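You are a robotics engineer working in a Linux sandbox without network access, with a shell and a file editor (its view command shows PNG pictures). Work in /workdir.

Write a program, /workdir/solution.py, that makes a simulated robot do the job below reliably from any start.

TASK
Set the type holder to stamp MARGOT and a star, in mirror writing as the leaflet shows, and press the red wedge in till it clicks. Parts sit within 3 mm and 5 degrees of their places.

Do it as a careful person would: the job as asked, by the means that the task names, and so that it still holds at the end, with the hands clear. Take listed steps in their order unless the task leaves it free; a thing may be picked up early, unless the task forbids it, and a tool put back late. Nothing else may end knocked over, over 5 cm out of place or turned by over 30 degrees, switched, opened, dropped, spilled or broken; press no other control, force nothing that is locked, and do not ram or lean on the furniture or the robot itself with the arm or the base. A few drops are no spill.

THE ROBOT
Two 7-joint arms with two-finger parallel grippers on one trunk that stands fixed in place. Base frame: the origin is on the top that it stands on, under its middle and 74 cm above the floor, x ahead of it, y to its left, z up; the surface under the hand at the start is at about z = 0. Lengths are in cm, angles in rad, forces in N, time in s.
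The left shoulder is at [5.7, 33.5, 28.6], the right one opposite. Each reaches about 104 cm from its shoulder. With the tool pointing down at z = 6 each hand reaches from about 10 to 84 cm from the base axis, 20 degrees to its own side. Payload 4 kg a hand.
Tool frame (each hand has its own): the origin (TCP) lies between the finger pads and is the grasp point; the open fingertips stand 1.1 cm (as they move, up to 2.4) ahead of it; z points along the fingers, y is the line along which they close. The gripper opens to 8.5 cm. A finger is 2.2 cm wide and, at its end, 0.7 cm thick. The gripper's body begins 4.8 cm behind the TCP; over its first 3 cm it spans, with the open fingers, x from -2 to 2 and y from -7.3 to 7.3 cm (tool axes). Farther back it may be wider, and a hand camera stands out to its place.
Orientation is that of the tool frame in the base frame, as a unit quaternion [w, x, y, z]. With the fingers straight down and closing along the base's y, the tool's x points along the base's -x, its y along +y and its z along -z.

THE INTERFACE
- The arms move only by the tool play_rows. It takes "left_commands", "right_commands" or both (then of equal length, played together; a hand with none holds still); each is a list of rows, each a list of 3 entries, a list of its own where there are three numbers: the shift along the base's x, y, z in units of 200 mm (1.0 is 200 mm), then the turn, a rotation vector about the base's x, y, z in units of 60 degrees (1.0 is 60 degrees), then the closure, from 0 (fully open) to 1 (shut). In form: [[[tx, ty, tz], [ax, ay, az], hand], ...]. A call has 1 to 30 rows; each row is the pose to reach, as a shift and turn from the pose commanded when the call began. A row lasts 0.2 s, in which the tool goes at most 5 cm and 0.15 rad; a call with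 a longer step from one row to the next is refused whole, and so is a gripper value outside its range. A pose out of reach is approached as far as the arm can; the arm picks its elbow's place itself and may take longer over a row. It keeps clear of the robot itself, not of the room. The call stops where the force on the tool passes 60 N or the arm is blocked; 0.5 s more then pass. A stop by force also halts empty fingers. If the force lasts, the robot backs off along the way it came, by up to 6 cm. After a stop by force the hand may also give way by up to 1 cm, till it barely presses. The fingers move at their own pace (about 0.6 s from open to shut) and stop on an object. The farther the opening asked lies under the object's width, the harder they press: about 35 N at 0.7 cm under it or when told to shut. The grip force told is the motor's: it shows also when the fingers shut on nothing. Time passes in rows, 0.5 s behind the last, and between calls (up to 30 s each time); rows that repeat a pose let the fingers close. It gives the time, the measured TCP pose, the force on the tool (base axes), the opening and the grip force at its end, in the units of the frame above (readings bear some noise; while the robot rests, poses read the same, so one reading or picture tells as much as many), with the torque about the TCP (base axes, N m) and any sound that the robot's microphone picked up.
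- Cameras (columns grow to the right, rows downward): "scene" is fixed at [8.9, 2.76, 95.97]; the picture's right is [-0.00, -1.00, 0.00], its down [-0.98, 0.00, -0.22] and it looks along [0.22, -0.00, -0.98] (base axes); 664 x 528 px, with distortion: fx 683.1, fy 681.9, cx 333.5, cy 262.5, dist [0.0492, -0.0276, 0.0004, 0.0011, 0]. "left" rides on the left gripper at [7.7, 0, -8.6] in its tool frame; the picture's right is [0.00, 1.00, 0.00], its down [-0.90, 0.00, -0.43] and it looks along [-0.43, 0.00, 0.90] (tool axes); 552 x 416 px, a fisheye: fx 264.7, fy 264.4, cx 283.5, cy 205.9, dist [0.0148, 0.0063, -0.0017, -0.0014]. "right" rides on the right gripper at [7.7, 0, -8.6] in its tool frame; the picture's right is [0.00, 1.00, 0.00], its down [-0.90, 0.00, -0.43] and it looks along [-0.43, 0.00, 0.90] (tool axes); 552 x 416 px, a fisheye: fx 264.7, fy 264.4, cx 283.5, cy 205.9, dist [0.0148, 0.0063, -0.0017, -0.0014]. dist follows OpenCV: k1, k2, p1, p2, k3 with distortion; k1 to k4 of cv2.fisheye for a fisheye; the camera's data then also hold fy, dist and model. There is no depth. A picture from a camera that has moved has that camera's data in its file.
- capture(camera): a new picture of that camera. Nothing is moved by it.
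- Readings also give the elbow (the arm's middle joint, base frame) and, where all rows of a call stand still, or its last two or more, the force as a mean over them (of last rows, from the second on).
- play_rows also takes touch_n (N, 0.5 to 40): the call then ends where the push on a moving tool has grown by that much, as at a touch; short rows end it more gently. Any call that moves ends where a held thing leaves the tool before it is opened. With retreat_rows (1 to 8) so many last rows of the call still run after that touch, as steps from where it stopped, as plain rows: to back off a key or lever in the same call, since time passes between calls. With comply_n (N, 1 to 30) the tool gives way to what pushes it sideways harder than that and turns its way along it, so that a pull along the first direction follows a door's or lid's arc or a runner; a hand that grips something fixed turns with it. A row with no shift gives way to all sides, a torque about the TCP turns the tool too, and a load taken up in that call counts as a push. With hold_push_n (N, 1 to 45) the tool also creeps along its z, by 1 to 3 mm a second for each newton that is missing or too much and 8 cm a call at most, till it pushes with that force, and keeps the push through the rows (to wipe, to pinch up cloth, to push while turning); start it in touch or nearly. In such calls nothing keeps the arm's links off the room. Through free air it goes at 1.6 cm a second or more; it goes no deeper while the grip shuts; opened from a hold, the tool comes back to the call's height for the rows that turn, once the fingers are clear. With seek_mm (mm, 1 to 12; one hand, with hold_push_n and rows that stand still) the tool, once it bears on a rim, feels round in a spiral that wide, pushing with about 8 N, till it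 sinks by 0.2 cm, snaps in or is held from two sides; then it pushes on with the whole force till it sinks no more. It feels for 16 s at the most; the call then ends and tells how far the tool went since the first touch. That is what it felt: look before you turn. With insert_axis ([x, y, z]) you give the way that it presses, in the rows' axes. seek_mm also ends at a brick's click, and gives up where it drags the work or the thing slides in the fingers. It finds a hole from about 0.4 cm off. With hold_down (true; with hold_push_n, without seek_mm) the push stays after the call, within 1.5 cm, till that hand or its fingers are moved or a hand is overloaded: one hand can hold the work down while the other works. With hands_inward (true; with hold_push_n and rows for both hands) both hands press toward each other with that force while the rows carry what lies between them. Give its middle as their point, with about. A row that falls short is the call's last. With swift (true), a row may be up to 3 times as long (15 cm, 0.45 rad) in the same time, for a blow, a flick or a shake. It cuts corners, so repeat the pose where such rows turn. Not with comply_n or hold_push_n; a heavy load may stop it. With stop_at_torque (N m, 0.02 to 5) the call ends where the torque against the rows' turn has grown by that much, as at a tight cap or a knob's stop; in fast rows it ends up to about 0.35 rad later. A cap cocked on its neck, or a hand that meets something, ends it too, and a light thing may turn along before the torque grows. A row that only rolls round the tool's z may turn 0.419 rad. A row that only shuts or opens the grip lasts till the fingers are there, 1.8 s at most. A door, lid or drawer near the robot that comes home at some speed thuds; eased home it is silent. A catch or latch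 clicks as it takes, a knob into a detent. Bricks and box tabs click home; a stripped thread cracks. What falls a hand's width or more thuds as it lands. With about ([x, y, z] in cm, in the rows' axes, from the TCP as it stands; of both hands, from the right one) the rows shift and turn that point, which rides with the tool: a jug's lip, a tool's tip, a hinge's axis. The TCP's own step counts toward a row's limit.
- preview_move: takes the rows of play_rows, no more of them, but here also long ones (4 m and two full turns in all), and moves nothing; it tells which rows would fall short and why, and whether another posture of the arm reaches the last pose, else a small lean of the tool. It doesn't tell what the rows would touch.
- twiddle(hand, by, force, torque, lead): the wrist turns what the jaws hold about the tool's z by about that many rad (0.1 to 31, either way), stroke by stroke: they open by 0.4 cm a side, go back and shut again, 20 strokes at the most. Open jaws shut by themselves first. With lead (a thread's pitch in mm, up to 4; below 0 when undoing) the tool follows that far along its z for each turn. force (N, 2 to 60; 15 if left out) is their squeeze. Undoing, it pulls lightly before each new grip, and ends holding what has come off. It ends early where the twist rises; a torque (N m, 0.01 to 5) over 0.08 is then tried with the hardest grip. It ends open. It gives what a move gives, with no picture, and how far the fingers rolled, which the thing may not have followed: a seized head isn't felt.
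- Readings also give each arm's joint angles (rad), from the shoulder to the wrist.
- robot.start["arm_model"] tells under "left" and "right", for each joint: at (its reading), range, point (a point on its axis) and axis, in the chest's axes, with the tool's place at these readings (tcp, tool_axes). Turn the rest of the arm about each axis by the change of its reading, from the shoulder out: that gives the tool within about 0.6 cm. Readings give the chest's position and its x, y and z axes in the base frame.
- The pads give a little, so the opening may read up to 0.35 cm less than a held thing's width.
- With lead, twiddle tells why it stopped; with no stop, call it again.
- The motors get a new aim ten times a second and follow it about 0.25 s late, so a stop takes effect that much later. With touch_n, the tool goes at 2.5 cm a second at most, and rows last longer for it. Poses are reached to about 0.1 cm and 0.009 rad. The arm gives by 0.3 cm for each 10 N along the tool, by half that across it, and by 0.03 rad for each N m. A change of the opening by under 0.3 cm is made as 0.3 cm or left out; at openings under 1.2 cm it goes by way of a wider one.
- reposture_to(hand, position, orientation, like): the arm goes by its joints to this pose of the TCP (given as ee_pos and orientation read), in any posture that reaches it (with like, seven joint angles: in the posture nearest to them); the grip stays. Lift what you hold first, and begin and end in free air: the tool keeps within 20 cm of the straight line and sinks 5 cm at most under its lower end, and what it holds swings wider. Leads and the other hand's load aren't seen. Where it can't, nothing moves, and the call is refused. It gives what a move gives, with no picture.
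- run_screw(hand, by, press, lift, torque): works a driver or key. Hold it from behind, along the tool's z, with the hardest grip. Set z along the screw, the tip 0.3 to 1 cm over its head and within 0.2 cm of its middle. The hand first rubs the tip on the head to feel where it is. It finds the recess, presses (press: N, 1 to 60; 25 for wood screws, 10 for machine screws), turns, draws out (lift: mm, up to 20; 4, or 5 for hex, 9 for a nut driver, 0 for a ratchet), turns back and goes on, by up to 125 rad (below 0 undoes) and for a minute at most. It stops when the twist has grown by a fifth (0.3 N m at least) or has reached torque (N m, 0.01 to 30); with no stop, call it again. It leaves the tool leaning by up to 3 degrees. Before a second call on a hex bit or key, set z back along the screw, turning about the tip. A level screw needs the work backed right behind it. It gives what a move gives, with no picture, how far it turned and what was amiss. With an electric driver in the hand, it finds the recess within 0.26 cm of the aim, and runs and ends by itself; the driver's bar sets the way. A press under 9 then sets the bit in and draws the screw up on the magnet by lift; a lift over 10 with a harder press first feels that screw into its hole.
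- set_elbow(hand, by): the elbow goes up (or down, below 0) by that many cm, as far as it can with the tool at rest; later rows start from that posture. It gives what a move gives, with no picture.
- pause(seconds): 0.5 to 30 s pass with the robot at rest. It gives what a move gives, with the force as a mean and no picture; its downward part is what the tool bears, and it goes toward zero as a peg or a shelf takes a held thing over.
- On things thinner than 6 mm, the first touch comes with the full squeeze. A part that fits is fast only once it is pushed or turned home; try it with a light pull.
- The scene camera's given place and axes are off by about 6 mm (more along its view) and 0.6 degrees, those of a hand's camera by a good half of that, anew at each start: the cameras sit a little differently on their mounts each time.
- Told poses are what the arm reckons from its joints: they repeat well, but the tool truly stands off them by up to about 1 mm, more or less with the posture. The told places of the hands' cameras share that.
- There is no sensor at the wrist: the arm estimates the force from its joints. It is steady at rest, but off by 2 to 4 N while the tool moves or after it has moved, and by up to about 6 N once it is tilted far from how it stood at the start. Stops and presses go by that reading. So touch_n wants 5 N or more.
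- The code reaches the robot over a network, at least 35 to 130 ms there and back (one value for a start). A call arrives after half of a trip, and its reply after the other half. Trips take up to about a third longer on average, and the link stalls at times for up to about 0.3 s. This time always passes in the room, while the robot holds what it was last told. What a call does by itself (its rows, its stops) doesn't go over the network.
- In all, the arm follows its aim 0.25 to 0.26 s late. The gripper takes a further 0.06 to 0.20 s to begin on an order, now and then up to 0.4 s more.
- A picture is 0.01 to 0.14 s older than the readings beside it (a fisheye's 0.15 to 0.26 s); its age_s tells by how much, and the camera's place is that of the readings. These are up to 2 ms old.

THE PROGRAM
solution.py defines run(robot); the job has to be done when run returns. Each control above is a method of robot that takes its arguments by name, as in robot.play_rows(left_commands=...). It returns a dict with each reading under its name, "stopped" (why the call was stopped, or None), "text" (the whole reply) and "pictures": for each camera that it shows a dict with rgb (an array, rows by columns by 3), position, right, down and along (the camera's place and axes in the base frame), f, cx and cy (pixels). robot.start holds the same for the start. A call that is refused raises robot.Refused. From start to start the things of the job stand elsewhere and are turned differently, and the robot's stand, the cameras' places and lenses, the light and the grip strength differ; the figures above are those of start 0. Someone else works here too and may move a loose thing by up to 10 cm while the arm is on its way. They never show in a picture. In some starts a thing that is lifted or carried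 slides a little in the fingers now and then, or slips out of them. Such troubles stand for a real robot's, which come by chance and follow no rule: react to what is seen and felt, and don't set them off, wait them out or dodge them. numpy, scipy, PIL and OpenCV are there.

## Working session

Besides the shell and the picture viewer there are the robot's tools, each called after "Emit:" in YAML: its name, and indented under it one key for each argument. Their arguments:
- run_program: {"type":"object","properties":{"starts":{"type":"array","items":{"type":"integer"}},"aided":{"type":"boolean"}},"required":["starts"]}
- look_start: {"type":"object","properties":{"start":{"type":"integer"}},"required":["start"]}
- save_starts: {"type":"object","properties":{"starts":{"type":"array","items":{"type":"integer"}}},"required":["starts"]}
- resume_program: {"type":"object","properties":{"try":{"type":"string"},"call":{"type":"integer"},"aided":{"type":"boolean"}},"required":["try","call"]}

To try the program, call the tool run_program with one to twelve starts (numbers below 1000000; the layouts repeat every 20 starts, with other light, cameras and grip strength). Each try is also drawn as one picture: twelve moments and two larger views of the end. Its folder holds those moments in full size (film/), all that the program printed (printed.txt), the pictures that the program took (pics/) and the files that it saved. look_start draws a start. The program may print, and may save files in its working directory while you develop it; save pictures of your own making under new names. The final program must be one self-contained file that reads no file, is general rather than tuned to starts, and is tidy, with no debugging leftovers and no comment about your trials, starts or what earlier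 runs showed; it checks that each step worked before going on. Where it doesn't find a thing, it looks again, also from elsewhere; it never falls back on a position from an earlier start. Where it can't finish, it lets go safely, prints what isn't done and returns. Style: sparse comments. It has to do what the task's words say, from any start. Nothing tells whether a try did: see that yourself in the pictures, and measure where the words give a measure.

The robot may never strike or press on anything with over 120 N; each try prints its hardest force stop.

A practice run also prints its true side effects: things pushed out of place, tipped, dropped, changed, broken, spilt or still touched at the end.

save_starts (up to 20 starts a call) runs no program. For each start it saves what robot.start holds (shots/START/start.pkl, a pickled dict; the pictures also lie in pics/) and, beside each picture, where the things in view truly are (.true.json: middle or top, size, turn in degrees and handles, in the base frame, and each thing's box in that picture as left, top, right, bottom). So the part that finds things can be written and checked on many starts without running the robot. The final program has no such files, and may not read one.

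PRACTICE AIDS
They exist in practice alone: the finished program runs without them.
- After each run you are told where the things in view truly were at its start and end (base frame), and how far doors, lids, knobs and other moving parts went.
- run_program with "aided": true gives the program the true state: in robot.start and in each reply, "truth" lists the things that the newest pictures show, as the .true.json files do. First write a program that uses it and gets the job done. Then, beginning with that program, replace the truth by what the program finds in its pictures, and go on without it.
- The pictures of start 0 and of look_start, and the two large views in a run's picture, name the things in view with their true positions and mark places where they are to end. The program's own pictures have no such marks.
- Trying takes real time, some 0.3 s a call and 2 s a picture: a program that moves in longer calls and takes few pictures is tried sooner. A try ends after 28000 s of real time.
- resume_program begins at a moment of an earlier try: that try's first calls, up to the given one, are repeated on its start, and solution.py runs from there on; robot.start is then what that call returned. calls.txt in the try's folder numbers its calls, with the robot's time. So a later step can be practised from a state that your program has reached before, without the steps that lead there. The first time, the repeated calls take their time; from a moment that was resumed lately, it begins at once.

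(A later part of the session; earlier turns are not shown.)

```bash
cd /workdir/src; cat b_body.py g_move.py h_table.py
```

```text
def hand_balls(opening):
    """The gripper as balls (x, y, z, radius) in the tool frame."""
    y, z = opening / 2, fingertip(opening)
    finger = [(x, y + 0.35, z - 0.38, 0.38) for x in (-0.75, 0, 0.75)]
    finger += [(x, y + 0.4, z - 1.4, 0.55) for x in (-0.6, 0.6)]
    finger += [(x, y + 0.65, z - 2.7, 0.8) for x in (-0.5, 0.5)]
    finger += [(x, 0.5 * y + 1.0, z - 5.4, 1.3) for x in (-0.9, 0.9)]
    finger += [(0, y + 1.6, z - 4.5, 1.6), (0, 0.6 * y + 3.7, 0.6 * z - 5.2, 1.6), (0, 0.3 * y + 4.9, -5.5, 1.5),
               (0, 5.8, -7.0, 1.7), (0, 3.4, -8.0, 2.4), (5, 2.2, -17, 3.0)]
    middle = [(0, 0, -8, 3.2), (0, 0, -11.5, 4.0), (8.2, 0, -9.7, 2.2), (5.5, 0, -12, 2.0), (0, 0, -16, 4.5)]
    return np.array(finger + [(a, -b, c, r) for a, b, c, r in finger] + middle)


class Chain:
    """An arm's kinematics, for many postures at once."""
    LINKS = [(1, 3, 0.4, 6.0), (1, 3, 0.6, 6.0), (1, 3, 0.8, 6.0), (1, 3, 1.0, 7.5), (3, 5, 0.25, 5.5),
             (3, 5, 0.5, 5.0), (3, 5, 0.75, 5.0), (3, 5, 1.0, 6.0), (5, 6, 0.35, 5.0), (5, 6, 0.65, 4.5)]

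    def __init__(self, start, side):
        model = start['arm_model'][side]
        chest = Pose(np.array(start['chest position']), np.array(start['chest axes']).T)
        self.zero = np.array(model['at'])
        self.low, self.high = np.array(model['range']).T
        self.points = chest.at(model['point'])
        self.axes = unit(np.array(model['axis']) @ chest.R.T)
        self.cross = np.cross(np.eye(3), self.axes[:, None])
        self.tool = chest @ Pose(np.array(model['tcp']), np.array(model['tool_axes']).T)
        self.column = np.array([[*self.points[1, :2], z, 6.5] for z in (3, 9, 15, 21, 28.5)])

    def forward(self, q):
        angle = (q - self.zero)[:, :, None, None]
        turns = np.eye(3) + np.sin(angle) * self.cross + (1 - np.cos(angle)) * (self.cross @ self.cross)
        R, shift, joints, axes = np.tile(np.eye(3), (len(q), 1, 1)), 0, [], []
        for i, point in enumerate(self.points):
            joints.append(R @ point + shift)
            axes.append(R @ self.axes[i])
            R = R @ turns[:, i]
            shift = joints[-1] - R @ point
        return R @ self.tool.p + shift, R @ self.tool.R, np.stack(joints, 1), np.stack(axes, 1)

    def toward(self, q, pose, steps, damping=1e-6):
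        """Least joint motion to the pose, which is also how the controller follows rows."""
        for _ in range(steps):
            p, R, joints, axes = self.forward(q)
            J = np.concatenate([np.cross(axes, p[:, None] - joints) / 100, axes], 2)
            error = np.concatenate([(pose.p - p) / 100, turn_between(R, pose.R)], 1)
            dq = (J @ np.linalg.solve(J.transpose(0, 2, 1) @ J + damping * np.eye(6), error[..., None]))[..., 0]
            q = q + dq / np.maximum(np.abs(dq).max(1, keepdims=True) / 0.6, 1)
        return q, np.linalg.norm(error, axis=1)

    def postures(self, pose, near):
        seeds = RNG.uniform([-2.6, 0.2, -2.6, 0.8, -1.5, 0.6, -3], [2.6, 1.4, 2.6, 2.3, 1.5, 1.9, 3], (60, 7))
        seeds[:24] = near + np.linspace(0, 1, 24)[:, None] * RNG.normal(0, 0.8, (24, 7))
        q, error = self.toward(seeds, pose, 22, 1e-4)
        q = (q + np.pi) % (2 * np.pi) - np.pi
        return q[(error < 1e-3) & self.comfortable(q)]

    def comfortable(self, q):
        within = np.all((q > self.low + 0.05) & (q < self.high - 0.05), -1)
        return within & (q[..., 3] > 0.45) & (np.abs(q[..., 5]) > 0.25)

    def balls(self, q, hand):
        p, R, joints, _ = self.forward(q)
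        links = np.stack([joints[:, a] * (1 - s) + joints[:, b] * s for a, b, s, _ in self.LINKS], 1)
        centres = np.concatenate([links, p[:, None] + hand[:, :3] @ R.transpose(0, 2, 1)], 1)
        return centres, np.r_[[link[3] for link in self.LINKS], hand[:, 3]]

    def body(self, q, opening):
        centres, radii = self.balls(q[None], hand_balls(opening))
        return np.vstack([np.c_[centres[0], radii], self.column])


def glide(start, goal, step=4.5, long_way=False, via=None):
    """Rows from start to goal; the roll about the tool's z may go the long way round."""
    swing = np.cross(start.R[:, 2], goal.R[:, 2])
    swing = unit(swing) * np.arctan2(np.linalg.norm(swing), start.R[:, 2] @ goal.R[:, 2])
    roll = bearing((turn(swing) @ start.R).T @ goal.R[:, 0])
    roll -= long_way * np.copysign(2 * np.pi, roll)
    via = (start.p + goal.p) / 2 if via is None else via
    length = 2 * max(np.linalg.norm(via - start.p), np.linalg.norm(goal.p - via))
    count = int(np.ceil(max(length / step, np.hypot(np.linalg.norm(swing), roll) / 0.14, 1)))
    return [Pose((1 - s) ** 2 * start.p + 2 * s * (1 - s) * via + s * s * goal.p,
                 turn(s * swing) @ start.R @ turn(s * roll * Z)) for s in np.arange(1, count + 1) / count]


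def through(poses, step=4.5):
    return [row for a, b in zip(poses, poses[1:]) for row in glide(a, b, step)]


class Arm:
    def __init__(self, robot, side):
        self.robot, self.side = robot, side
        self.chain = Chain(robot.start, side)
        self.mount = np.zeros(6)
        self.outward = np.sign(self.chain.points[1, 1])
        self.closure, self.load, self.heard = 0.0, None, []
        self.parking, self.parked, self.calibrated = None, False, False
        self.read(robot.start)
        self.aim = self.pose

    def read(self, reply):
        w, x, y, z = reply[self.side + '_orientation']
        self.pose = Pose(np.array(reply[self.side + '_ee_pos']), Rotation.from_quat([x, y, z, w]).as_matrix())
        self.q = np.array(reply[self.side + '_joint angles'])
        self.opening = reply[self.side + '_opening']
        self.push = reply[self.side + '_ft_force'][2]
        if reply.get('heard'):
            self.heard.append(str(reply['heard']))

    @property
    def heading(self):
        return bearing(np.cross(self.pose.R[:, 1], Z))

    def body(self):
        return self.chain.body(self.q, self.opening)

    def play(self, poses, give=0.8, **options):
        """Runs the rows; returns why they ended early, or None."""
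        for first in range(0, len(poses), 30):
            some = poses[first:first + 30]
            rows = [[((pose.p - self.aim.p) / 20).tolist(), (turn_between(self.aim.R, pose.R) * 3 / np.pi).tolist(),
                     self.closure] for pose in some]
            reply = self.robot.play_rows(**{self.side + '_commands': rows}, **options)
            self.read(reply)
            self.aim = some[-1]
            short = 'out of reach' in reply['text'] or np.linalg.norm(self.pose.p - self.aim.p) > give
            if reply['stopped'] or short:
                self.aim = self.pose
                return reply['stopped'] or 'a row fell short'
        return None

    def move(self, goal, step=4.5, rest=0, give=0.8):
        stop = self.play(glide(self.aim, goal, step) + [goal] * rest, give)
        if stop:
            raise Blocked(stop)

    def feel(self, goal, step, force=7):
        """Moves toward goal until it touches something; returns whether it did."""
        stop = self.play(glide(self.aim, goal, step), touch_n=force)
        if stop and 'force' not in stop:
            raise Blocked(stop)
        return bool(stop)

    def repose(self, q):
        p, R, _, _ = self.chain.forward(q[None])
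        x, y, z, w = Rotation.from_matrix(R[0]).as_quat().tolist()
        try:
            reply = self.robot.reposture_to(hand=self.side, position=p[0].tolist(), orientation=[w, x, y, z],
                                            like=q.tolist())
        except self.robot.Refused as refusal:
            return str(refusal)
        self.read(reply)
        self.aim = self.pose
        return reply['stopped'] or (None if np.abs(self.q - q).max() < 0.15 else 'another posture was taken')

    def set_jaws(self, opening):
        self.closure = float(np.clip(1 - opening / 8.55, 0, 1))

    def jaws(self, opening, give=0.8):
        self.set_jaws(opening)
        self.play([self.aim], give)


# A pose to arrive at and those to follow from there, with the jaws' opening and the boxes to miss on them.
Visit = namedtuple('Visit', 'poses opening boxes')


class Planner:
    """Finds ways on which an arm keeps off the room, the rest of the robot and the things on the table."""
    HUB = np.array([30.0, 0, 0])

    def __init__(self, room):
        self.room = room

    def gaps(self, arm, q, opening, boxes, other, load=None):
        hand = hand_balls(opening)
        if load is not None:
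            hand = np.vstack([hand, [*load.grip.inverse().p, 1.7]])
        centres, radii = arm.chain.balls(q, hand)
        links = len(Chain.LINKS)
        gaps = np.minimum(self.room.wall_gap(centres) - 1.2, self.room.leaflet_gap(centres) - 0.6)
        gaps = np.minimum(gaps, centres[..., 2] - np.where(np.arange(len(radii)) < links, 6, 0.1))
        for balls, margin, first in ((MAST, 0.6, 0), (other, 2.0, 0), (arm.chain.column, 0.3, 2)):
            square = (centres ** 2).sum(-1)[..., None] - 2 * centres @ balls[:, :3].T + (balls[:, :3] ** 2).sum(-1)
            nearest = (np.sqrt(np.abs(square)) - balls[:, 3]).min(-1) - margin
            gaps[:, first:] = np.minimum(gaps, nearest)[:, first:]
        upper_arm = np.linalg.norm(centres[:, links:, None] - centres[:, None, :4], axis=-1).min(-1) - 6.5
        gaps[:, links:] = np.minimum(gaps[:, links:], upper_arm)
        low = centres[..., 2] - radii < 7
        for pose, size in boxes:
            gaps[low] = np.minimum(gaps[low], box_gaps(pose, size, centres[low]))
        return gaps - radii

    def follow(self, arm, q, rows, scene, excuse=0.0):
        """Where postures q end after the rows, and whether they get there unharmed."""
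        track, fine = [q], np.ones(len(q), bool)
        for pose in rows:
            q, error = arm.chain.toward(q, pose, 3)
            fine &= (error < 2e-3) & (np.abs(q - track[-1]).max(1) < 0.4)
            fine &= arm.chain.comfortable(q) | ~arm.chain.comfortable(track[0]) & (len(track) < 4)
            if not fine.any():
                return q, fine
            track.append(q)
        track = np.stack(track, 1)[fine]
        track = np.concatenate([track, (track[:, 1:] + track[:, :-1]) / 2], 1)
        clear = self.gaps(arm, track.reshape(-1, 7), *scene) >= excuse
        fine[fine] = clear.reshape(len(track), -1).all(1)
        return q, fine

    def serves(self, arm, q, visit, other):
        return self.follow(arm, q, through(visit.poses, 1.5), (visit.opening, visit.boxes, other))[1]

    def postures(self, arm, visit, other, near):
        """Postures from which the visit works, the nearest first."""
        if np.linalg.norm(visit.poses[0].at(-31 * Z) - arm.chain.points[1]) > 73:
            return np.zeros((0, 7))
        q = arm.chain.postures(visit.poses[0], near)
        if len(q):
            q = q[self.gaps(arm, q, visit.opening, visit.boxes, other).min(1) >= 0]
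        if len(q):
            q = q[self.serves(arm, q, visit, other)]
        return q[np.argsort(effort(q, near))]

    def strain(self, arm, q, other):
        """Grows as the arm's links come near anything."""
        return max(4 - self.gaps(arm, q[None], 3.4, [], other)[0, :len(Chain.LINKS)].min(), 0) / 2

    def route(self, arm, visit, boxes, other):
        """Legs to the visit: lists of rows, or postures to take by the joints."""
        scene = (arm.opening if arm.load else visit.opening, boxes, other, arm.load)
        excuse = np.minimum(self.gaps(arm, arm.q[None], *scene) - 0.1, 0)
        start, goal = arm.aim, visit.poses[0]
        ways = []
        for height, long_way, hub in product((0, 13, 22, 34), (False, True), (False, True)):
            a, b = start.raised_to(height), goal.raised_to(height)
            across = glide(a, b, long_way=long_way, via=self.HUB + (a.p + b.p) / 2 * Z if hub else None)
            ways.append(corner(start, a) + across + corner(b, goal))
        for rows in sorted(ways, key=len):
            q, fine = self.follow(arm, arm.q[None], rows, scene, excuse)
            if fine[0] and self.serves(arm, q, visit, other)[0]:
                return [rows]
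        for height in (15, 26, 11, 36, 0):
            legs = self.route_by_joints(arm, visit, height, scene, excuse)
            if legs:
                return legs
        raise Blocked('there is no free way')

    def route_by_joints(self, arm, visit, height, scene, excuse):
        goal, other = visit.poses[0], scene[2]
        up, down = corner(arm.aim, arm.aim.raised_to(height)), corner(goal.raised_to(height), goal)
        start, fine = self.follow(arm, arm.q[None], up, scene, excuse)
        if not fine[0]:
            start, up = arm.q[None], []
        ends = self.postures(arm, Visit([goal.raised_to(height)] + visit.poses, *visit[1:]), other, start[0])
        if not len(ends):
            return None
        room_left = np.minimum(self.gaps(arm, ends, *scene)[:, :len(Chain.LINKS)].min(1), 4)
        ends = ends[np.argsort(effort(ends, start[0]) - 0.15 * room_left)][:8]
        for end in ends:
            if self.swings(arm, start[0], end, scene, excuse):
                return [up, end, down]
        stops = []
        for _ in range(10):
            place = RNG.uniform([20, -20, 20], [42, 20, 45]) + 12 * arm.outward * Y
            stops += list(arm.chain.postures(Pose(place, hand_axes(RNG.uniform(0, 2 * np.pi))), start[0])[::6])
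        pairs = sorted(product(stops, ends[:4]), key=lambda pair: effort(pair[0], start[0]) + effort(*pair))
        for stop, end in pairs[:150]:
            if self.swings(arm, stop, end, scene, 0) and self.swings(arm, start[0], stop, scene, excuse):
                return [up, stop, end, down]
        return None

    def swings(self, arm, start, end, scene, excuse):
        """Whether the straight way in joint angles is free, and one that reposture_to will take."""
        q = np.linspace(start, end, int(np.abs(end - start).max() / 0.05) + 2)
        p = arm.chain.forward(q)[0]
        if np.linalg.norm(p - np.linspace(p[0], p[-1], len(p)), axis=1).max() > 16 or \
                p[:, 2].min() < min(p[0, 2], p[-1, 2]) - 3.5:
            return False
        return bool(np.all(self.gaps(arm, q, *scene) >= excuse))


def corner(start, end):
    return [start] + glide(start, end) + [end] if np.linalg.norm(end.p - start.p) > 0.01 else []


def effort(q, start):
    change = np.abs(q - start)
    return change.max(-1) + 0.2 * change.sum(-1)


def slot(index, gap=0.0):
    """The place of the row's part number index, in the holder's frame."""
    size = SIZE[ROW[index]]
    along = POCKET if ROW[index] == 'wedge' else sum(SIZE[name][0] for name in ROW[:index]) + size[0] / 2 + gap
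    return flat_pose(along, 0, FLOOR + size[2] / 2, 0)


def apart(a, b):
    return float(np.linalg.norm((a - b)[:2]))


class Table:
    """What the pictures have told so far: the loose parts, the holder, and how the hands' cameras really sit."""

    def __init__(self, room):
        self.room, self.things, self.holder = room, [], None
        self.seen = np.zeros(room.grid.shape[:2])
        self.sightings, self.doubted, self.filled = [], [], 0

    def named(self, name):
        things = [thing for thing in self.things if thing.name == name]
        centre = self.holder.pose.p if self.holder else Planner.HUB
        return sorted(things, key=lambda thing: apart(thing.pose.p, centre) - 6 * min(thing.detail, 10))

    def missing(self):
        wanted = ROW[self.filled:]
        names = {name for name in wanted if len(self.named(name)) < wanted.count(name)}
        return names | ({'holder'} if self.holder is None else set())

    def on_holder(self, view, point):
        if self.holder is None:
            return False
        x, y, _ = self.holder.pose.inverse().at(view.at_height(point, 2.6))
        return -4 < x < CHANNEL + 1.2 and abs(y) < HALF_WIDTH + 0.3

    def take_in(self, view, holder=False):
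        """Updates the things from a picture and returns those that it shows."""
        if holder or self.holder is None:
            found = find_holder(view, self.room)
            if found and (self.holder is None or found.detail > 0.7 * self.holder.detail
                          or apart(found.pose.p, self.holder.pose.p) > 2):
                self.holder = found
                self.things = [thing for thing in self.things if not self.on_holder(view, thing.pose.p)]
        grid = self.room.grid + 2 * Z
        shown = view.shows(grid) & self.room.in_sight(view.camera.p, grid)
        self.seen = np.maximum(self.seen, view.detail(grid) * (morph(np.uint8(shown), cv2.MORPH_ERODE, 9) > 0))
        news = [new for new in find_types(view, self.room) + find_blocks(view, self.room)
                if not self.on_holder(view, new.pose.p)]
        shown = [thing for thing in (self.merge(view, new) for new in news) if thing]
        for thing in shown:
            if thing.name in TYPE_WIDTH and thing.detail > 6 and thing.rating > 0.9:
                self.things = [other for other in self.things if other.name != thing.name or other in shown]
        self.adjust_cameras()
        return shown

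    def merge(self, view, new):
        if new.detail < 10 and any(name == new.name and apart(new.pose.p, p) < 2 for name, p in self.doubted):
            return None
        old = next((thing for thing in self.things if apart(thing.pose.p, new.pose.p) < 1.6), None)
        if old and old.name != new.name:
            if old.detail > new.detail:
                return None
            self.things.remove(old)
            old = None
        if old is None:
            self.things.append(new)
        elif new.detail > 0.85 * old.detail and not old.studied:
            old.pose, old.rating, old.detail = new.pose, new.rating, new.detail
        if new.name in TYPE_WIDTH and new.detail > 5:
            mark = new.pose.at(SIZE[new.name][2] / 2 * Z + STAR_MIDDLE * (new.name == 'star'))
            self.sightings.append(((old or new).mark, view, view.camera.inverse().at(mark)))
        return old or new

    def forget(self, thing):
        if thing in self.things:
            self.things.remove(thing)

    def adjust_cameras(self):
        """Corrects the cameras' mounts so that all sightings of each unmoved type agree."""
        if not self.sightings:
            return
        first, blocks, seen_at, sigmas = {}, [], [], []

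        def columns(key, sigma):
            if key not in first:
                first[key] = len(sigmas)
                sigmas.extend(sigma)
            return slice(first[key], first[key] + len(sigma))

        for mark, view, local in self.sightings:
            ray = view.told.R @ local
            ray *= (2.5 - view.told.p[2]) / ray[2]
            flatten = (np.eye(3) - np.outer(ray, Z) / ray[2])[:2]
            effect = np.hstack([flatten @ view.told.R, flatten @ np.cross(view.told.R.T, ray).T])
            blocks.append([(columns(id(view.mount), [0.3] * 3 + [0.005] * 3), effect),
                           (columns(view, [0.04] * 3 + [0.0012] * 3), effect), (columns(mark, [1e3] * 2), -np.eye(2))])
            seen_at.append((view.told.p + ray)[:2])
        A = np.zeros((len(blocks), 2, len(sigmas)))
        for row, entries in zip(A, blocks):
            for where, block in entries:
                row[:, where] = block
        seen_at, weights = np.array(seen_at), np.full(len(A), 1 / 0.05)
        for _ in range(4):
            weighted = (A * weights[:, None, None]).reshape(-1, len(sigmas))
            x = np.linalg.solve(weighted.T @ weighted + np.diag(np.array(sigmas) ** -2.0),
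                                -weighted.T @ (seen_at * weights[:, None]).ravel())
            weights = 1 / np.hypot(0.05, 0.7 * np.linalg.norm(A @ x + seen_at, axis=1))
        for _, view, _ in self.sightings:
            view.mount[:] = x[columns(id(view.mount), [0] * 6)]

    def boxes(self, margin, but=None, holder=True):
        boxes = [(thing.pose, SIZE[thing.name]) for thing in self.things if thing is not but]
        if holder and self.holder:
            row = sum(SIZE[name][0] for name in ROW[:self.filled])
            for middle, size in (((CHANNEL / 2, 0, 1), (CHANNEL + 2 * END_WALL, 2 * HALF_WIDTH, RIM)),
                                 ((-6, 0, 1.1), (10.5, 1.9, 2.2)), ((row / 2, 0, 1.65), (row, 2.2, 3.3 * (row > 0)))):
                boxes.append((self.holder.pose @ flat_pose(*middle, 0), np.array(size)))
        return [(pose, size + 2 * margin) for pose, size in boxes]

    def free_spots(self, thing):
        """Well-seen places with room around them, the nearest first."""
        spots = np.vstack([thing.pose.p * [1, 1, 0], level_grid(20, 44, -24, 25, 3, 0).reshape(-1, 3)])
        cells = np.clip(((spots - self.room.grid[0, 0]) / self.room.PITCH).astype(int)[:, :2], 0,
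                        np.array(self.seen.shape) - 1)
        room = np.min([box_gaps(pose, size, spots + Z) for pose, size in self.boxes(0, thing)] +
                      [self.room.leaflet_gap(spots) - 4], 0)
        spots = spots[(room > 4) & (self.seen[tuple(cells.T)] > 4)]
        return spots[np.argsort(np.linalg.norm(spots - thing.pose.p, axis=1))]
```

```bash
cd /workdir/src; sed -n 1,290p i_job.py
```

```text
GRIP_HEIGHT, CARRY_HEIGHT, APPROACH = 3.72, 8.1, 5.5
LANDING_GAP, PROUD, JAW_PLAY, SQUEEZE = 0.7, 0.15, 1.2, 0.8

# The hand's pose in the base frame and in the part's. The part goes to rest, a pose on the table, or else to the holder.
Step = namedtuple('Step', 'arm grasp grip rest')
Load = namedtuple('Load', 'thing grip width')


def width_across(name, pose, hand):
    return float(np.abs(hand.R[:, 1] @ pose.R) @ SIZE[name])


def backed_off(hand):
    return hand.shifted(-APPROACH * hand.R[:, 2])


def carried(hand):
    return hand.shifted((CARRY_HEIGHT - GRIP_HEIGHT) * Z - hand.R[:, 2] * [4, 4, 0])


def setting_grasps(name, pose):
    """Grasps from above that leave the face toward the handle standing a little out of the fingers."""
    width, _, height = SIZE[name]
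    ahead = 0 if name == 'wedge' else 1.1 + PROUD - width / 2
    for flip, heading in product((0, np.pi)[:1 + (name in REVERSIBLE)], (0, np.pi)):
        grip = Pose(np.array([ahead, 0, GRIP_HEIGHT - height / 2]), hand_axes(heading))
        yield pose @ flat_pose(0, 0, 0, flip) @ grip, grip


def shifting_grasps(name, pose, tip_over):
    """Grasps for moving a part on the table, each with the turn that it gets about the fingers' closing line."""
    size = extent(name, pose.R)
    ways = [sign * axis for axis in pose.R.T[np.abs(pose.R[2]) < 0.5] for sign in (1, -1)]
    if not tip_over:
        options = [(way, tilt, 0) for tilt in (0, 15, -15, 30, -30, 45) for way in ways]
    else:
        ways = [-pose.R[:, 2]] if abs(pose.R[2, 2]) < 0.5 else ways
        options = [(sign * way, tilt, sign * 90) for sign, tilt in ((1, -30), (1, -18), (-1, 60)) for way in ways]
    for way, tilt, swing in options:
        tip = pose.p + (max(size[2] - 1.35, 0.25 + 1.1 * abs(np.sin(np.radians(tilt)))) - size[2] / 2) * Z
        if swing:
            tip = tip - np.sign(swing) * way * max(0.45, 1.25 - np.abs(way @ pose.R) @ SIZE[name] / 2)
        R = hand_axes(bearing(way), np.radians(tilt))
        yield Pose(tip - 2.36 * R[:, 2], R), turn(np.radians(swing) * np.cross(Z, way))


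class Job:
    def __init__(self, robot):
        self.robot, self.room = robot, Room()
        self.arms = [Arm(robot, side) for side in ('left', 'right')]
        self.planner, self.table = Planner(self.room), Table(self.room)
        self.arm, self.hint, self.failed = self.arms[0], None, []

    def partner(self, arm):
        return self.arms[arm is self.arms[0]]

    def arms_in_turn(self):
        return self.arm, self.partner(self.arm)

    def other_body(self, arm):
        """The other arm as it will stand while this one works."""
        other = self.partner(arm)
        return other.body() if other.parked else other.chain.body(other.parking, 3.4)

    # Looking

    def view_of(self, picture, mount):
        return View(picture, mount, np.vstack([arm.body() for arm in self.arms] + [MAST[:-1]]))

    def look(self, arm):
        return self.view_of(self.robot.capture(camera=arm.side)['pictures'][arm.side], arm.mount)

    def get_bearings(self):
        pictures = self.robot.start['pictures']
        views = [self.view_of(pictures[arm.side], arm.mount) for arm in self.arms]
        for view in views + [self.view_of(pictures['scene'], np.zeros(6))]:
            self.room.add(view)
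        self.room.settle()
        for view in views:
            self.table.take_in(view, holder=True)
        for arm in self.arms:
            with suppress(Blocked):
                self.travel(arm, Visit([arm.aim.raised_to(34)], arm.opening, []))
            arm.jaws(3.4)
            arm.parking = self.parking_posture(arm)
        if self.table.holder and self.table.holder.pose.at(CHANNEL / 2 * X)[1] < -14:
            self.arm = self.arms[1]

    def look_from(self, spot, height, headings=None, arms=None):
        """Takes a picture from above a spot, if an arm can get there."""
        for arm in arms or self.arms_in_turn():
            for heading in headings or arm.heading + np.pi / 4 * np.array([0, 1, -1, 2, -2, 4]):
                R = hand_axes(heading)
                visit = Visit([Pose(np.array([*spot[:2], height]) - R @ [7.7, 0, -8.6], R)], 3.4, self.table.boxes(1))
                if self.try_to_go(arm, visit):
                    view = self.look(arm)
                    self.table.take_in(view, holder=True)
                    return view
        return None

    def search(self, done):
        """Looks where something was last seen, then wherever the table is least well seen, until done()."""
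        table, grid = self.table, self.room.grid
        if self.hint is not None:
            spot, self.hint = self.hint, None
            self.look_from(spot, 27) or self.look_from((spot + Planner.HUB) / 2, 34)
        wanted = (grid[..., 0] > 1) & (grid[..., 0] < 58) & (grid[..., 1] > self.room.right + 7) & (grid[..., 1] < 38)
        wanted &= self.room.gaps > 1
        for height in (34, 25):
            spots = [np.array(spot) for spot in product((11, 26, 42), (-46, -28, -10, 10, 26))]
            while spots and not done():
                unseen = grid[wanted & (table.seen < 200 / height)][:, :2]
                gains = [np.sum(np.linalg.norm(unseen - spot, axis=1) < height / 2) for spot in spots]
                if max(gains) < 20:
                    break
                self.look_from(spots.pop(int(np.argmax(gains))), height)
            if done():
                return
            table.seen *= 0.6
        table.doubted.clear()

    def locate(self, name):
        if not self.table.named(name):
            self.search(lambda: self.table.named(name))
        if not self.table.named(name):
            raise Trouble(f'the {name} is not to be found')
        return self.table.named(name)[0]

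    def locate_holder(self):
        if self.table.holder is None:
            self.search(lambda: self.table.holder)
        if self.table.holder is None:
            raise Trouble('the holder is not to be found')

    def calibrate(self, arm):
        """Two pictures of the same types from opposite sides show how the camera really sits."""
        middle = Planner.HUB + 4 * arm.outward * Y
        marks = sorted((thing.pose.p for thing in self.table.things if thing.name in TYPE_WIDTH),
                       key=lambda p: apart(p, middle))
        spot = np.clip(np.mean(marks[:3] or [middle], 0), middle - [5, 14, 0], middle + [5, 14, 0])
        self.look_from(spot, 27, arms=[arm])
        self.look_from(spot, 24, [arm.heading + np.pi + turned for turned in (0, 0.6, -0.6, 1.2, -1.2)], [arm])
        arm.calibrated = True

    def inspect(self, arm, thing):
        """Measures the thing from close by; forgets it if it isn't there."""
        expected, view = thing.pose, self.look(arm)
        shown = thing in self.table.take_in(view)
        pose = expected if thing.studied or not shown else thing.pose
        if thing.name in TYPE_WIDTH and thing.upright:
            spread = on_level(0.1 if shown else 0.3, 0.06 * (thing.name != 'O'))
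            pose, rating = fit(view, pose, glyph_probe(thing.name), spread)
            pose, there = square_up(view, thing.name, pose), rating > 0.78
        else:
            pose, rating = fit_body(view, thing.name, pose, 0.2, 0.08)
            there = is_block(view, thing.name, pose, rating)
        if not there or thing not in self.table.things:
            self.table.forget(thing)
            self.table.doubted.append((thing.name, expected.p))
            self.hint = expected.p
            return None
        thing.pose, thing.detail = pose, view.detail(pose.p)
        return view

    def study(self, thing):
        """Looks along the wedge to see at which end its foot is."""
        views = []
        for arm, tilt, far in product(self.arms_in_turn(), (-0.3, 0.0, 0.5), (0, 4)):
            long_way = thing.pose.R[:, 1] if abs(thing.pose.R[2, 1]) < 0.5 else thing.pose.R[:, 0]
            headings = sorted((bearing(long_way), bearing(-long_way)), key=lambda h: -np.cos(h - arm.heading))
            for heading in headings:
                R = hand_axes(heading, tilt)
                visit = Visit([Pose(thing.pose.p - R @ [0.8, 0, 6.3 + far], R)], 4.5, self.table.boxes(0.6))
                if not views and self.try_to_go(arm, visit):
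                    views.append(self.inspect(arm, thing))
                    if views[0] is None:
                        return
        if views:
            thing.pose = best_end(views, thing.name, thing.pose)
        thing.studied = True

    # Moving

    def postures(self, arm, visit, near=None):
        return self.planner.postures(arm, visit, self.other_body(arm), arm.q if near is None else near)

    def parking_visits(self, arm):
        for place in ((27, 37, 44), (30, 32, 46), (34, 27, 48), (36, 22, 56)):
            for heading in arm.heading + np.pi / 4 * np.array([0, 1, -1, 2, -2, 4]):
                yield Visit([Pose(np.array(place) * [1, arm.outward, 1.0], hand_axes(heading))], 3.4, [])

    def parking_posture(self, arm):
        for visit in self.parking_visits(arm):
            q = self.planner.postures(arm, visit, self.partner(arm).chain.column, arm.q)
            if len(q):
                return q[0]
        return arm.q

    def park(self, arm):
        for visit in self.parking_visits(arm):
            if len(self.planner.postures(arm, visit, self.partner(arm).body(), arm.q)):
                with suppress(Blocked):
                    self.travel(arm, visit)
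                    break
        arm.parked = True

    def go(self, arm, visit):
        if not self.partner(arm).parked:
            self.park(self.partner(arm))
        self.arm, arm.parked = arm, False
        self.travel(arm, visit)

    def try_to_go(self, arm, visit):
        if len(self.postures(arm, visit)):
            with suppress(Blocked):
                self.go(arm, visit)
                return True
        return False

    def travel(self, arm, visit):
        stop = None
        for _ in range(3):
            legs = self.planner.route(arm, visit, self.table.boxes(0.4), self.partner(arm).body())
            if not arm.load:
                arm.set_jaws(visit.opening)
            legs[-1] += [visit.poses[0]] * 2
            for leg in legs:
                stop = arm.play(leg) if isinstance(leg, list) else arm.repose(leg)
                self.check_load(arm)
                if stop:
                    break
            else:
                return
        raise Blocked(stop)

    def check_load(self, arm):
        if arm.load and abs(arm.opening - arm.load.width) > 0.3:
            raise Trouble('the part has slipped')

    # Choosing how to take a part

    def taking(self, thing, grasp):
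        opening = width_across(thing.name, thing.pose, grasp) + JAW_PLAY
        return Visit([backed_off(grasp), grasp, carried(grasp)], opening, self.table.boxes(0.1, thing))

    def setting(self, index, grip):
        """From a pose that shows one of the holder's ends, over the slot and down into it."""
        holder = self.table.holder.pose
        landing = slot(index, LANDING_GAP) @ grip
        sight = np.clip(landing.p[0], *((6, 13) if grip.R[0, 0] > 0 else (4.2, 11.2)))
        poses = [carried(landing).shifted((sight - landing.p[0]) * X), carried(landing), landing]
        return Visit([holder @ pose for pose in poses], SIZE[ROW[index]][1] + 0.9, [])

    def putting(self, thing, grip, rest):
        hand = rest @ grip
        opening = width_across(thing.name, rest, hand) + JAW_PLAY
        return Visit([carried(hand), hand, backed_off(hand)], opening, self.table.boxes(0.3, thing))

    def has_failed(self, arm, grasp, direct):
        return any(step.arm is arm and (step.rest is None) == direct and np.sum(step.grasp.R * grasp.R) > 2.95
                   and apart(step.grasp.p, grasp.p) < 2 for step in self.failed)

    def direct_step(self, thing, index):
        """The easiest way for one hand to take the thing and set it."""
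        options = []
        for arm, (grasp, grip) in product(self.arms, setting_grasps(thing.name, thing.pose)):
            taking = [] if self.has_failed(arm, grasp, True) else self.postures(arm, self.taking(thing, grasp))
            setting = self.postures(arm, self.setting(index, grip), taking[0]) if len(taking) else []
            if len(setting):
                strain = sum(self.planner.strain(arm, q[0], self.other_body(arm)) for q in (taking, setting))
                cost = effort(taking[0], arm.q) + effort(setting[0], taking[0]) + strain + 2.5 * (arm is not self.arm)
                options.append((cost, Step(arm, grasp, grip, None)))
        return min(options, key=lambda option: option[0])[1] if options else None

    def shifting_step(self, thing, index, tip_over):
        for (grasp, swing), arm in product(shifting_grasps(thing.name, thing.pose, tip_over), self.arms_in_turn()):
            taking = [] if self.has_failed(arm, grasp, False) else self.postures(arm, self.taking(thing, grasp))
            grip = thing.pose.inverse() @ grasp
            for rest in self.resting_places(arm, thing, grip, swing, taking[0]) if len(taking) else []:
                if self.can_go_on(thing, rest, index):
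                    return Step(arm, grasp, grip, rest)
        return None

    def resting_places(self, arm, thing, grip, swing, near):
        spots = self.table.free_spots(thing)
        for spot, yaw in product(spots[np.r_[:min(len(spots), 3), 3:len(spots):5]], (0, 0.8, -0.8, 1.6, -1.6, 3.1)):
            R = turn(yaw * Z) @ swing @ thing.pose.R
            rest = Pose(spot + extent(thing.name, R)[2] / 2 * Z, R)
```

```bash
cd /workdir/src; sed -n 291,540p i_job.py; cat ../dev/debug.py
```

```text
            if len(self.postures(arm, self.putting(thing, grip, rest), near)):
                yield rest

    def can_go_on(self, thing, rest, index):
        before, thing.pose = thing.pose, rest
        if thing.upright:
            fine = self.direct_step(thing, index) is not None
        else:
            grasp, _ = next(shifting_grasps(thing.name, rest, True))
            fine = any(len(self.postures(arm, self.taking(thing, grasp))) for arm in self.arms)
        thing.pose = before
        return fine

    def choose(self, thing, index):
        step = self.direct_step(thing, index) if thing.upright else self.shifting_step(thing, index, True)
        step = step or self.shifting_step(thing, index, False)
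        if step is None:
            self.failed.clear()
            raise Trouble(f'the {thing.name} is out of reach')
        return step

    # Handling

    def advance(self, index):
        """Does the next step toward setting the row's part; returns whether it has been set."""
        name = ROW[index]
        self.locate_holder()
        thing = self.locate(name)
        if name == 'wedge' and not thing.studied:
            self.study(thing)
            return False
        step = self.choose(thing, index)
        if not step.arm.calibrated:
            self.calibrate(step.arm)
            return False
        try:
            if not self.take(thing, step):
                return False
            if step.rest:
                self.put_down(step.arm, step.rest)
                return False
            self.insert(step.arm, index)
        except Blocked:
            self.failed.append(step)
            raise
        if not self.in_place(step.arm, index):
            raise Trouble(f'the {name} is not in its place')
        return True

    def take(self, thing, step):
        """Takes the thing up, unless a last look shows that the plan no longer suits."""
        arm, planned = step.arm, thing.pose
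        self.go(arm, self.taking(thing, step.grasp))
        if not self.inspect(arm, thing):
            return False
        flips = (0, np.pi) if thing.name in REVERSIBLE and thing.upright else (0,)
        change = min((thing.pose @ flat_pose(0, 0, 0, flip) @ planned.inverse() for flip in flips),
                     key=lambda pose: -np.trace(pose.R))
        grasp = change @ step.grasp
        visit = self.taking(thing, grasp)
        if apart(thing.pose.p, planned.p) > 1.2 or np.trace(change.R) < 2.94 or not self.planner.serves(
                arm, arm.q[None], Visit([arm.aim] + visit.poses, *visit[1:]), self.other_body(arm))[0]:
            return False
        thing.pose = grasp @ step.grip.inverse()
        self.grab(arm, thing, grasp)
        return True

    def grab(self, arm, thing, grasp):
        width = width_across(thing.name, thing.pose, grasp)
        along = grasp.R[:, 2]
        arm.move(grasp.shifted(-2.2 * along), 1.7)
        thing.mark = object()
        if arm.feel(grasp, 0.45, 9):
            arm.move(backed_off(grasp), 2)
            raise Blocked('the fingers met something')
        arm.jaws(width - SQUEEZE)
        if abs(arm.opening - width) > 0.13:
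            found = arm.opening
            arm.jaws(width + JAW_PLAY)
            arm.move(backed_off(grasp), 2)
            thing.studied = False
            raise Trouble(f'the jaws found {found:.2f} cm instead of {width:.2f}')
        arm.load = Load(thing, thing.pose.inverse() @ grasp, width)
        self.table.forget(thing)
        arm.move(carried(grasp), 1.5)
        self.check_load(arm)

    def let_go(self, arm, opening, away):
        arm.jaws(opening)
        arm.load = None
        arm.move(away, 2, rest=2)

    def put_down(self, arm, rest):
        thing = arm.load.thing
        visit = self.putting(thing, arm.load.grip, rest)
        self.go(arm, visit)
        hand = visit.poses[1]
        arm.move(hand.shifted(1.1 * Z), 1.2)
        if arm.feel(hand.shifted(-0.1 * Z), 0.25):
            arm.move(arm.aim.shifted(0.08 * Z))
        self.check_load(arm)
        self.let_go(arm, visit.opening, backed_off(arm.aim))
        thing.pose, thing.detail, thing.studied = rest, 5.0, False
        self.table.things.append(thing)

    def track_holder(self, view):
        """Measures the holder anew; returns whether it is about where it was."""
        before = self.table.holder.pose
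        pose, rating, _ = fit_holder(view, before, 0.25)
        if rating < 3.5:
            found = find_holder(view, self.room)
            if found is None:
                self.table.holder, self.hint = None, before.at(CHANNEL / 2 * X)
                self.locate_holder()
                return False
            pose = found.pose
        self.table.holder.pose = pose
        return max(apart(pose.at(u * X), before.at(u * X)) for u in (0, CHANNEL)) < 0.8

    def measure_held(self, arm, view, name, grip):
        """The held part in the tool frame, and how that shifts for each cm that it has slid out."""
        held, top = grip.inverse(), SIZE[name][2] / 2 * Z
        held = held.shifted(fingers_middle(view, arm.pose, arm.opening) * Y)
        pose = arm.pose @ held
        for spread in ([0.2, 0.03, 0.2, 0, 0.03, 0], [0.04, 0.02, 0.05, 0, 0.02, 0]):
            probe = glyph_probe(name) if name in TYPE_WIDTH else body_probe(view, name, pose)
            pose, rating = fit(view, pose, probe, spread, arm.pose.R, rounds=5)
        if rating < (0.7 if name in TYPE_WIDTH else 2.5):
            raise Trouble(f'the {name} sits askew in the fingers')
        if name not in TYPE_WIDTH:
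            return Pose(arm.pose.inverse().at(pose.p) * [1, 0, 1] + held.p * Y, held.R), np.zeros(3)
        eye, face = arm.pose.inverse().at([view.camera.p, pose.at(top)])
        ray = (face - eye) / (face - eye)[2]
        return held.shifted(((face + ray * (held.at(top) - face)[2]) - held.at(top)) * X), ray * X

    def lower_into(self, arm, landing, floor_slack):
        """Lowers the held part; returns how far above the expected height it touched down."""
        above = landing.shifted((RIM - FLOOR + 0.55) * Z)
        offset = np.zeros(3)
        for _ in range(3):
            arm.move(landing.raised_to(max(arm.aim.p[2], above.p[2] + 1.2)).shifted(offset), 1.5)
            arm.play(glide(arm.aim, above.shifted(offset + 0.9 * Z), 0.8) +
                     glide(above.shifted(offset + 0.9 * Z), above.shifted(offset), 0.3))
            error = (arm.pose.p - above.p) @ landing.R[:, 1]
            if abs(error) < 0.025:
                break
            offset = offset - 0.8 * error * landing.R[:, 1]
        arm.feel(landing.shifted(offset - floor_slack * Z), 0.2)
        self.check_load(arm)
        return arm.pose.p[2] - landing.p[2]

    def insert(self, arm, index):
        name, grip = ROW[index], arm.load.grip
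        nudges = [0 * Y, 0 * Y, 0.04 * Y, -0.04 * Y, 0.08 * Y - 0.12 * X, -0.08 * Y - 0.12 * X]
        for _ in range(9):
            self.go(arm, self.setting(index, grip))
            view = self.look(arm)
            if not self.track_holder(view):
                continue
            held, slip = self.measure_held(arm, view, name, grip)
            holder = self.table.holder.pose
            landing = holder @ slot(index, LANDING_GAP).shifted(nudges.pop(0)) @ held.inverse()
            high = self.lower_into(arm, landing, 0.7)
            if high < 0.8:
                break
            arm.move(arm.aim.raised_to(CARRY_HEIGHT), 1.5)
            if not nudges:
                raise Blocked(f'the {name} does not go into the holder')
        else:
            raise Trouble('the holder does not stay put')
        if name == 'wedge':
            self.press(arm)
        else:
            home = holder @ slot(index, -0.15 if ROW[index + 1] == 'wedge' else -0.03) @ held.shifted(slip * max(high, 0)).inverse()
            start = arm.aim.shifted(0.12 * Z)
            way = ((home.p - arm.pose.p) @ holder.R[:, 0]) * holder.R[:, 0]
            arm.play([start] + glide(start, start.shifted(way), 0.2))
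        self.let_go(arm, SIZE[name][1] + 0.9, arm.aim.raised_to(9.5))

    def press(self, arm):
        """Pushes harder step by step until the wedge clicks, then eases off without pulling."""
        arm.heard.clear()
        top = arm.aim
        for depth in (1.0, 1.3, 1.6, 1.9):
            arm.play(glide(arm.aim, top.shifted(-depth * Z), 0.25), give=2.5)
            if self.clicked(arm) or arm.push > 40:
                break
        arm.move(Pose(arm.aim.p * [1, 1, 0] + (arm.pose.p[2] - 0.15) * Z, arm.aim.R), 0.3)

    def clicked(self, arm):
        return 'snap' in ' '.join(arm.heard).split('pop')[-1]

    def in_place(self, arm, index):
        name, view = ROW[index], self.look(arm)
        pose, rating, _ = fit_holder(view, self.table.holder.pose, 0.1)
        if rating > 3.5:
            self.table.holder.pose = pose
        place = self.table.holder.pose @ slot(index)
        if name in TYPE_WIDTH:
            pose, rating = fit(view, place, glyph_probe(name), [0.2, 0.04, 0, 0, 0, 0.02], place.R)
            return rating > 0.78 and apart(pose.p, place.p) < 0.5
        return True

    def set_part(self, index):
        troubles = 0
        for _ in range(30):
            try:
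                if self.advance(index):
                    return
            except Trouble as error:
                print(f'{ROW[index]}: {error}')
                self.free_hand()
                troubles += 1
                if troubles == 3:
                    break
        raise Trouble(f'the {ROW[index]} could not be set')

    def free_hand(self):
        arm = self.arm
        if not arm.load:
            return
        thing, grip, width = arm.load
        if arm.opening > width - 0.3:
            self.put_down(arm, next(self.resting_places(arm, thing, grip, np.eye(3), arm.q), thing.pose))
        else:
            arm.load, self.hint = None, arm.pose.p
            arm.move(arm.aim.raised_to(CARRY_HEIGHT))

    def do(self):
        self.get_bearings()
        self.search(lambda: not self.table.missing())
        for index in range(len(ROW)):
            self.set_part(index)
            self.table.filled = index + 1


def run(robot):
    job = Job(robot)
    try:
        job.do()
        print('The row is set and the wedge has clicked.')
    except (Trouble, robot.Refused) as error:
        print(f'Not done: {", ".join(ROW[job.table.filled:])} ({error}).')
    job.park(job.arm)


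import pickle as _pickle, time as _time, traceback as _tb
np.set_printoptions(precision=2, suppress=True, linewidth=200)
_plain_run = run


def _nm(t):
    n = t['name'].replace('letter ', '').replace(' type', '').replace('blank ', '').replace('locking ', '').replace('type ', '')
    return n.upper() if len(n) == 1 else n


class _Spy:
    def __init__(s, robot):
        s.robot, s.start, s.Refused, s.log, s.n, s.pic = robot, robot.start, robot.Refused, [], 0, 0
        s.truth, s.clock = robot.start.get('truth') or [], 0
        s.keep('start', {}, robot.start)

    def keep(s, name, k, r):
        r = dict(r)
        r['pictures'] = {c: dict(p, rgb=cv2.imencode('.png', p['rgb'])[1]) for c, p in (r.get('pictures') or {}).items()}
        s.log.append((name, k, r))

    def __getattr__(s, name):
        def call(**k):
            s.n += 1
            try:
                r = getattr(s.robot, name)(**k)
            except s.Refused as e:
                print(f'      [{s.n}] REFUSED {name} {e}')
                s.log.append((name, k, str(e)))
                raise
            s.keep(name, k, r)
            s.clock = r.get('clock', s.clock)
            if name == 'capture':
                s.pic += 1
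                s.truth = r.get('truth') or []
            a = k.get('hand') or ('left' if k.get('left_commands') else 'right')
            if name != 'capture' and (r['stopped'] and 'as was asked' not in r['stopped'] or r.get('heard') or 'out of reach' in r['text'] or name == 'reposture_to'):
                print(f'      [{s.n}] {name} {a} stop={r["stopped"]} heard={r.get("heard")} at {r[a + "_ee_pos"]} F {r[a + "_ft_force"]} open {r[a + "_opening"]}',
                      r['text'][:300] if 'out of reach' in r['text'] else '')
            return r
        return call


def _describe(x):
    if isinstance(x, Arm): return x.side
    if isinstance(x, Thing): return f'{x.name}@{x.pose.p}/{np.degrees(bearing(x.pose.R[:, 0])):.0f}{"" if x.upright else " lying"} r{x.rating:.2f}'
    if isinstance(x, Pose): return f'{x.p}'
    if isinstance(x, tuple): return '(' + ' '.join(map(_describe, x)) + ')'
    if isinstance(x, float): return f'{x:.2f}'
    if isinstance(x, (int, str, bool, np.bool_)) or x is None or isinstance(x, np.ndarray) and x.size < 8: return str(x)
    return '.'


def _trace(spy):
    def wrap(name):
        f = getattr(Job, name)

        def g(self, *a, **k):
            n, t = spy.n, _time.process_time()
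            try:
                r = f(self, *a, **k)
            except Trouble as e:
                print(f'  {spy.clock:.0f}s [{n}-{spy.n}] p{spy.pic} {name}', *map(_describe, a), '!!', e)
                raise
            extra = ''
            for x in a:
                if isinstance(x, Thing) and spy.truth and name in ('inspect', 'study'):
                    tr = min(spy.truth, key=lambda tr: apart(np.array(tr['centre']), x.pose.p))
                    extra += f' truth {_nm(tr)} d{x.pose.p - tr["centre"]} yaw {tr["yaw"]} tilt {tr["tilt"]}'
            if name in ('in_place', 'track_holder', 'check_row') and self.table.holder:
                for tr in spy.truth:
                    if _nm(tr) == 'holder':
                        H = flat_pose(*tr['centre'][:2], 0, np.radians(tr['yaw'])) @ Pose(-3.35 * X, np.eye(3))
                        e = H.inverse() @ self.table.holder.pose
                        extra += f' holder err {e.p[:2]} {np.degrees(bearing(e.R[:, 0])):.1f}'
                        if name != 'track_holder':
                            row = sorted((tuple(H.inverse().at(u['centre']).round(2).tolist()), _nm(u), (u['yaw'] - tr['yaw'] + 180) % 360 - 180, u['tilt']) for u in spy.truth if _nm(u) in SIZE)
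                            extra += ' ' + ' '.join(f'{n}{p}{y:.0f}/{ti}' for p, n, y, ti in [u for u in row if -1 < u[0][0] < 18 and abs(u[0][1]) < 2.5][-2:])
            if name == 'calibrate':
                extra += f' mount {a[0].mount[:3]} {np.degrees(a[0].mount[3:])}'
            if name in ('get_bearings', 'search'):
                extra += ' ' + ' '.join(t.name for t in self.table.things) + f' missing {self.table.missing()}'
            print(f'  {spy.clock:.0f}s [{n}-{spy.n}] p{spy.pic} {name}', *map(_describe, a), '->', _describe(r), extra,
                  f'cpu {_time.process_time() - t:.1f}' if _time.process_time() - t > 3 else '')
            return r
        setattr(Job, name, g)
    for name in ('get_bearings search look_from calibrate inspect study park choose grab put_down track_holder measure_held lower_into '
                 'press in_place free_hand check_row').split():
        if hasattr(Job, name):
            wrap(name)


def run(robot):
    spy, t = _Spy(robot), _time.time()
    _trace(spy)
    try:
        _plain_run(spy)
    except Exception:
        print(_tb.format_exc())
    print(f'clock {spy.clock:.0f} calls {spy.n} pics {spy.pic} real {_time.time() - t:.0f}')
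    _pickle.dump(spy.log, open('log.pkl', 'wb'))
```

```bash
ls /tmp/*.pkl /tmp/ed.py; cat /tmp/ed.py; cd /workdir/dev; cat t25.py; cat ds.py; cat t18.py; cat build.py
```

```text
/tmp/blocks0.pkl
/tmp/blocks1.pkl
/tmp/ed.py
/tmp/inplace.pkl
/tmp/wedges.pkl
import os
os.chdir('/workdir/src')
def sub(f,a,b,n=1):
    s=open(f).read(); assert a in s,(f,a); open(f,'w').write(s.replace(a,b,n))
def between(f,a,b,new):
    s=open(f).read(); i=s.index(a); j=s.index(b,i) if b else len(s); open(f,'w').write(s[:i]+new+s[j:])
from ds import *
import re
ims=[]; D=[]
for d in sorted(glob.glob('/workdir/runs/014*/log.pkl')):
    r=d.split('/')[-2]; P=pics(load(r))
    for m in re.finditer(r' p(\d+) in_place \w+ ([089]) ',open(d.replace('log.pkl','printed.txt')).read()):
        i,k=int(m[1]),int(m[2]); p=P[i]; H=hand(p); a=p['side']
        v=View(p,np.zeros(6),np.c_[H.at(hand_balls(p['reply'][a+'_opening'])[:,:3]),hand_balls(3)[:,3]])
        t=[t for t in p['reply']['truth'] if nm(t)=='holder'][0]
        Hd=fit_holder(v,flat_pose(*t['centre'][:2],0,np.radians(t['yaw']))@Pose(-3.35*X,np.eye(3)),.25)
        D.append((r[-3:],i,k,v,Hd[0]))
        ims.append(label(crop(v,(Hd[0]@slot(k)).p,3.3,200)[0],f'{r[-3:]} p{i} {k} {Hd[1]:.1f}'))
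pickle.dump(D,open('/tmp/inplace.pkl','wb'))
sheet(ims,8)
import glob,os,pickle
from lg import *
from sol import *
def nm(t):
    n=t['name'].replace('letter ','').replace(' type','').replace('blank ','').replace('locking ','').replace('type ','')
    return n.upper() if len(n)==1 else n
def allpics(pattern):
    for d in sorted(glob.glob(f'/workdir/runs/{pattern}')):
        if os.path.exists(d+'/log.pkl'):
            r=os.path.basename(d)
            for i,p in enumerate(pics(load(r+'/..' if False else r))):
                if p: yield r,i,p
def view(p,mount=None):
    return View(p,np.zeros(6) if mount is None else mount,[])
def crop(v,point,half,out=180):
    c=v.pixels(np.array([point]))[0]; d=np.linalg.norm(v.camera.p-point); h=half*v.picture['f']/d; s=out/(2*h)
    M=np.array([[s,0,out/2-s*c[0]],[0,s,out/2-s*c[1]]])
    return cv2.warpAffine(v.picture['rgb'],M,(out,out),flags=cv2.INTER_CUBIC),M
def label(im,text):
    im=np.ascontiguousarray(im); cv2.putText(im,text,(2,11),cv2.FONT_HERSHEY_SIMPLEX,.38,(255,255,0),1); return im
def hand(p):
    a=p['side']; R=p['reply']; w,x,y,z=R[a+'_orientation']; return Pose(np.array(R[a+'_ee_pos']),Rotation.from_quat([x,y,z,w]).as_matrix())
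from solid import *
D=pickle.load(open('/tmp/wedges.pkl','rb')); rows=[]
for r,i,v,P,t in D:
    f=[fit_solid(v,'wedge',Q,[.2,.2,.3,0,0,.08],passes=1) for Q in (P,Pose(P.p,P.R@turn(np.pi*Y)))]
    e=unit(P.inverse().at(v.camera.p))
    rows.append((np.log((1-f[1][1])/(1-f[0][1])),r[-3:],i,t['tilt'],round(f[0][1],3),round(f[0][2],2),e.round(1),f))
rows.sort(key=lambda r:r[0])
for x in rows[:22]: print(f'{x[0]:.2f}',*x[1:-1])
print(np.round([x[0] for x in rows[22:]],1))
ims=[]
for x in rows[:16]:
    L=x[-1][0][3]; px=(L.pixels-L.pixels.min(0)).astype(int)
    def im(vals,k,o):
        a=np.full((80,80),o,np.float32); ok=(px<80).all(1); a[px[ok,1],px[ok,0]]=vals[ok]*k+o
        return cv2.resize(np.uint8(np.clip(a,0,255)),None,fx=2.2,fy=2.2,interpolation=cv2.INTER_NEAREST)[...,None].repeat(3,2)
    ims+=[label(im(L.image[:,0],1.6,30),f'{x[1]} p{x[2]} {x[0]:.2f}')]+[im(f[3].misfit(f[0],f[2]).reshape(len(px),-1)[:,0],8,128) for f in x[-1]]
sheet(ims,9)
import glob,sys
src=''.join(open(f).read() for f in sorted(glob.glob('/workdir/src/[a-z]_*.py')))
open('/workdir/dev/sol.py','w').write(src)
if len(sys.argv)>1:
    extra=open('/workdir/dev/debug.py').read() if sys.argv[1]=='debug' else ''
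    open('/workdir/solution.py','w').write(src+extra)
```

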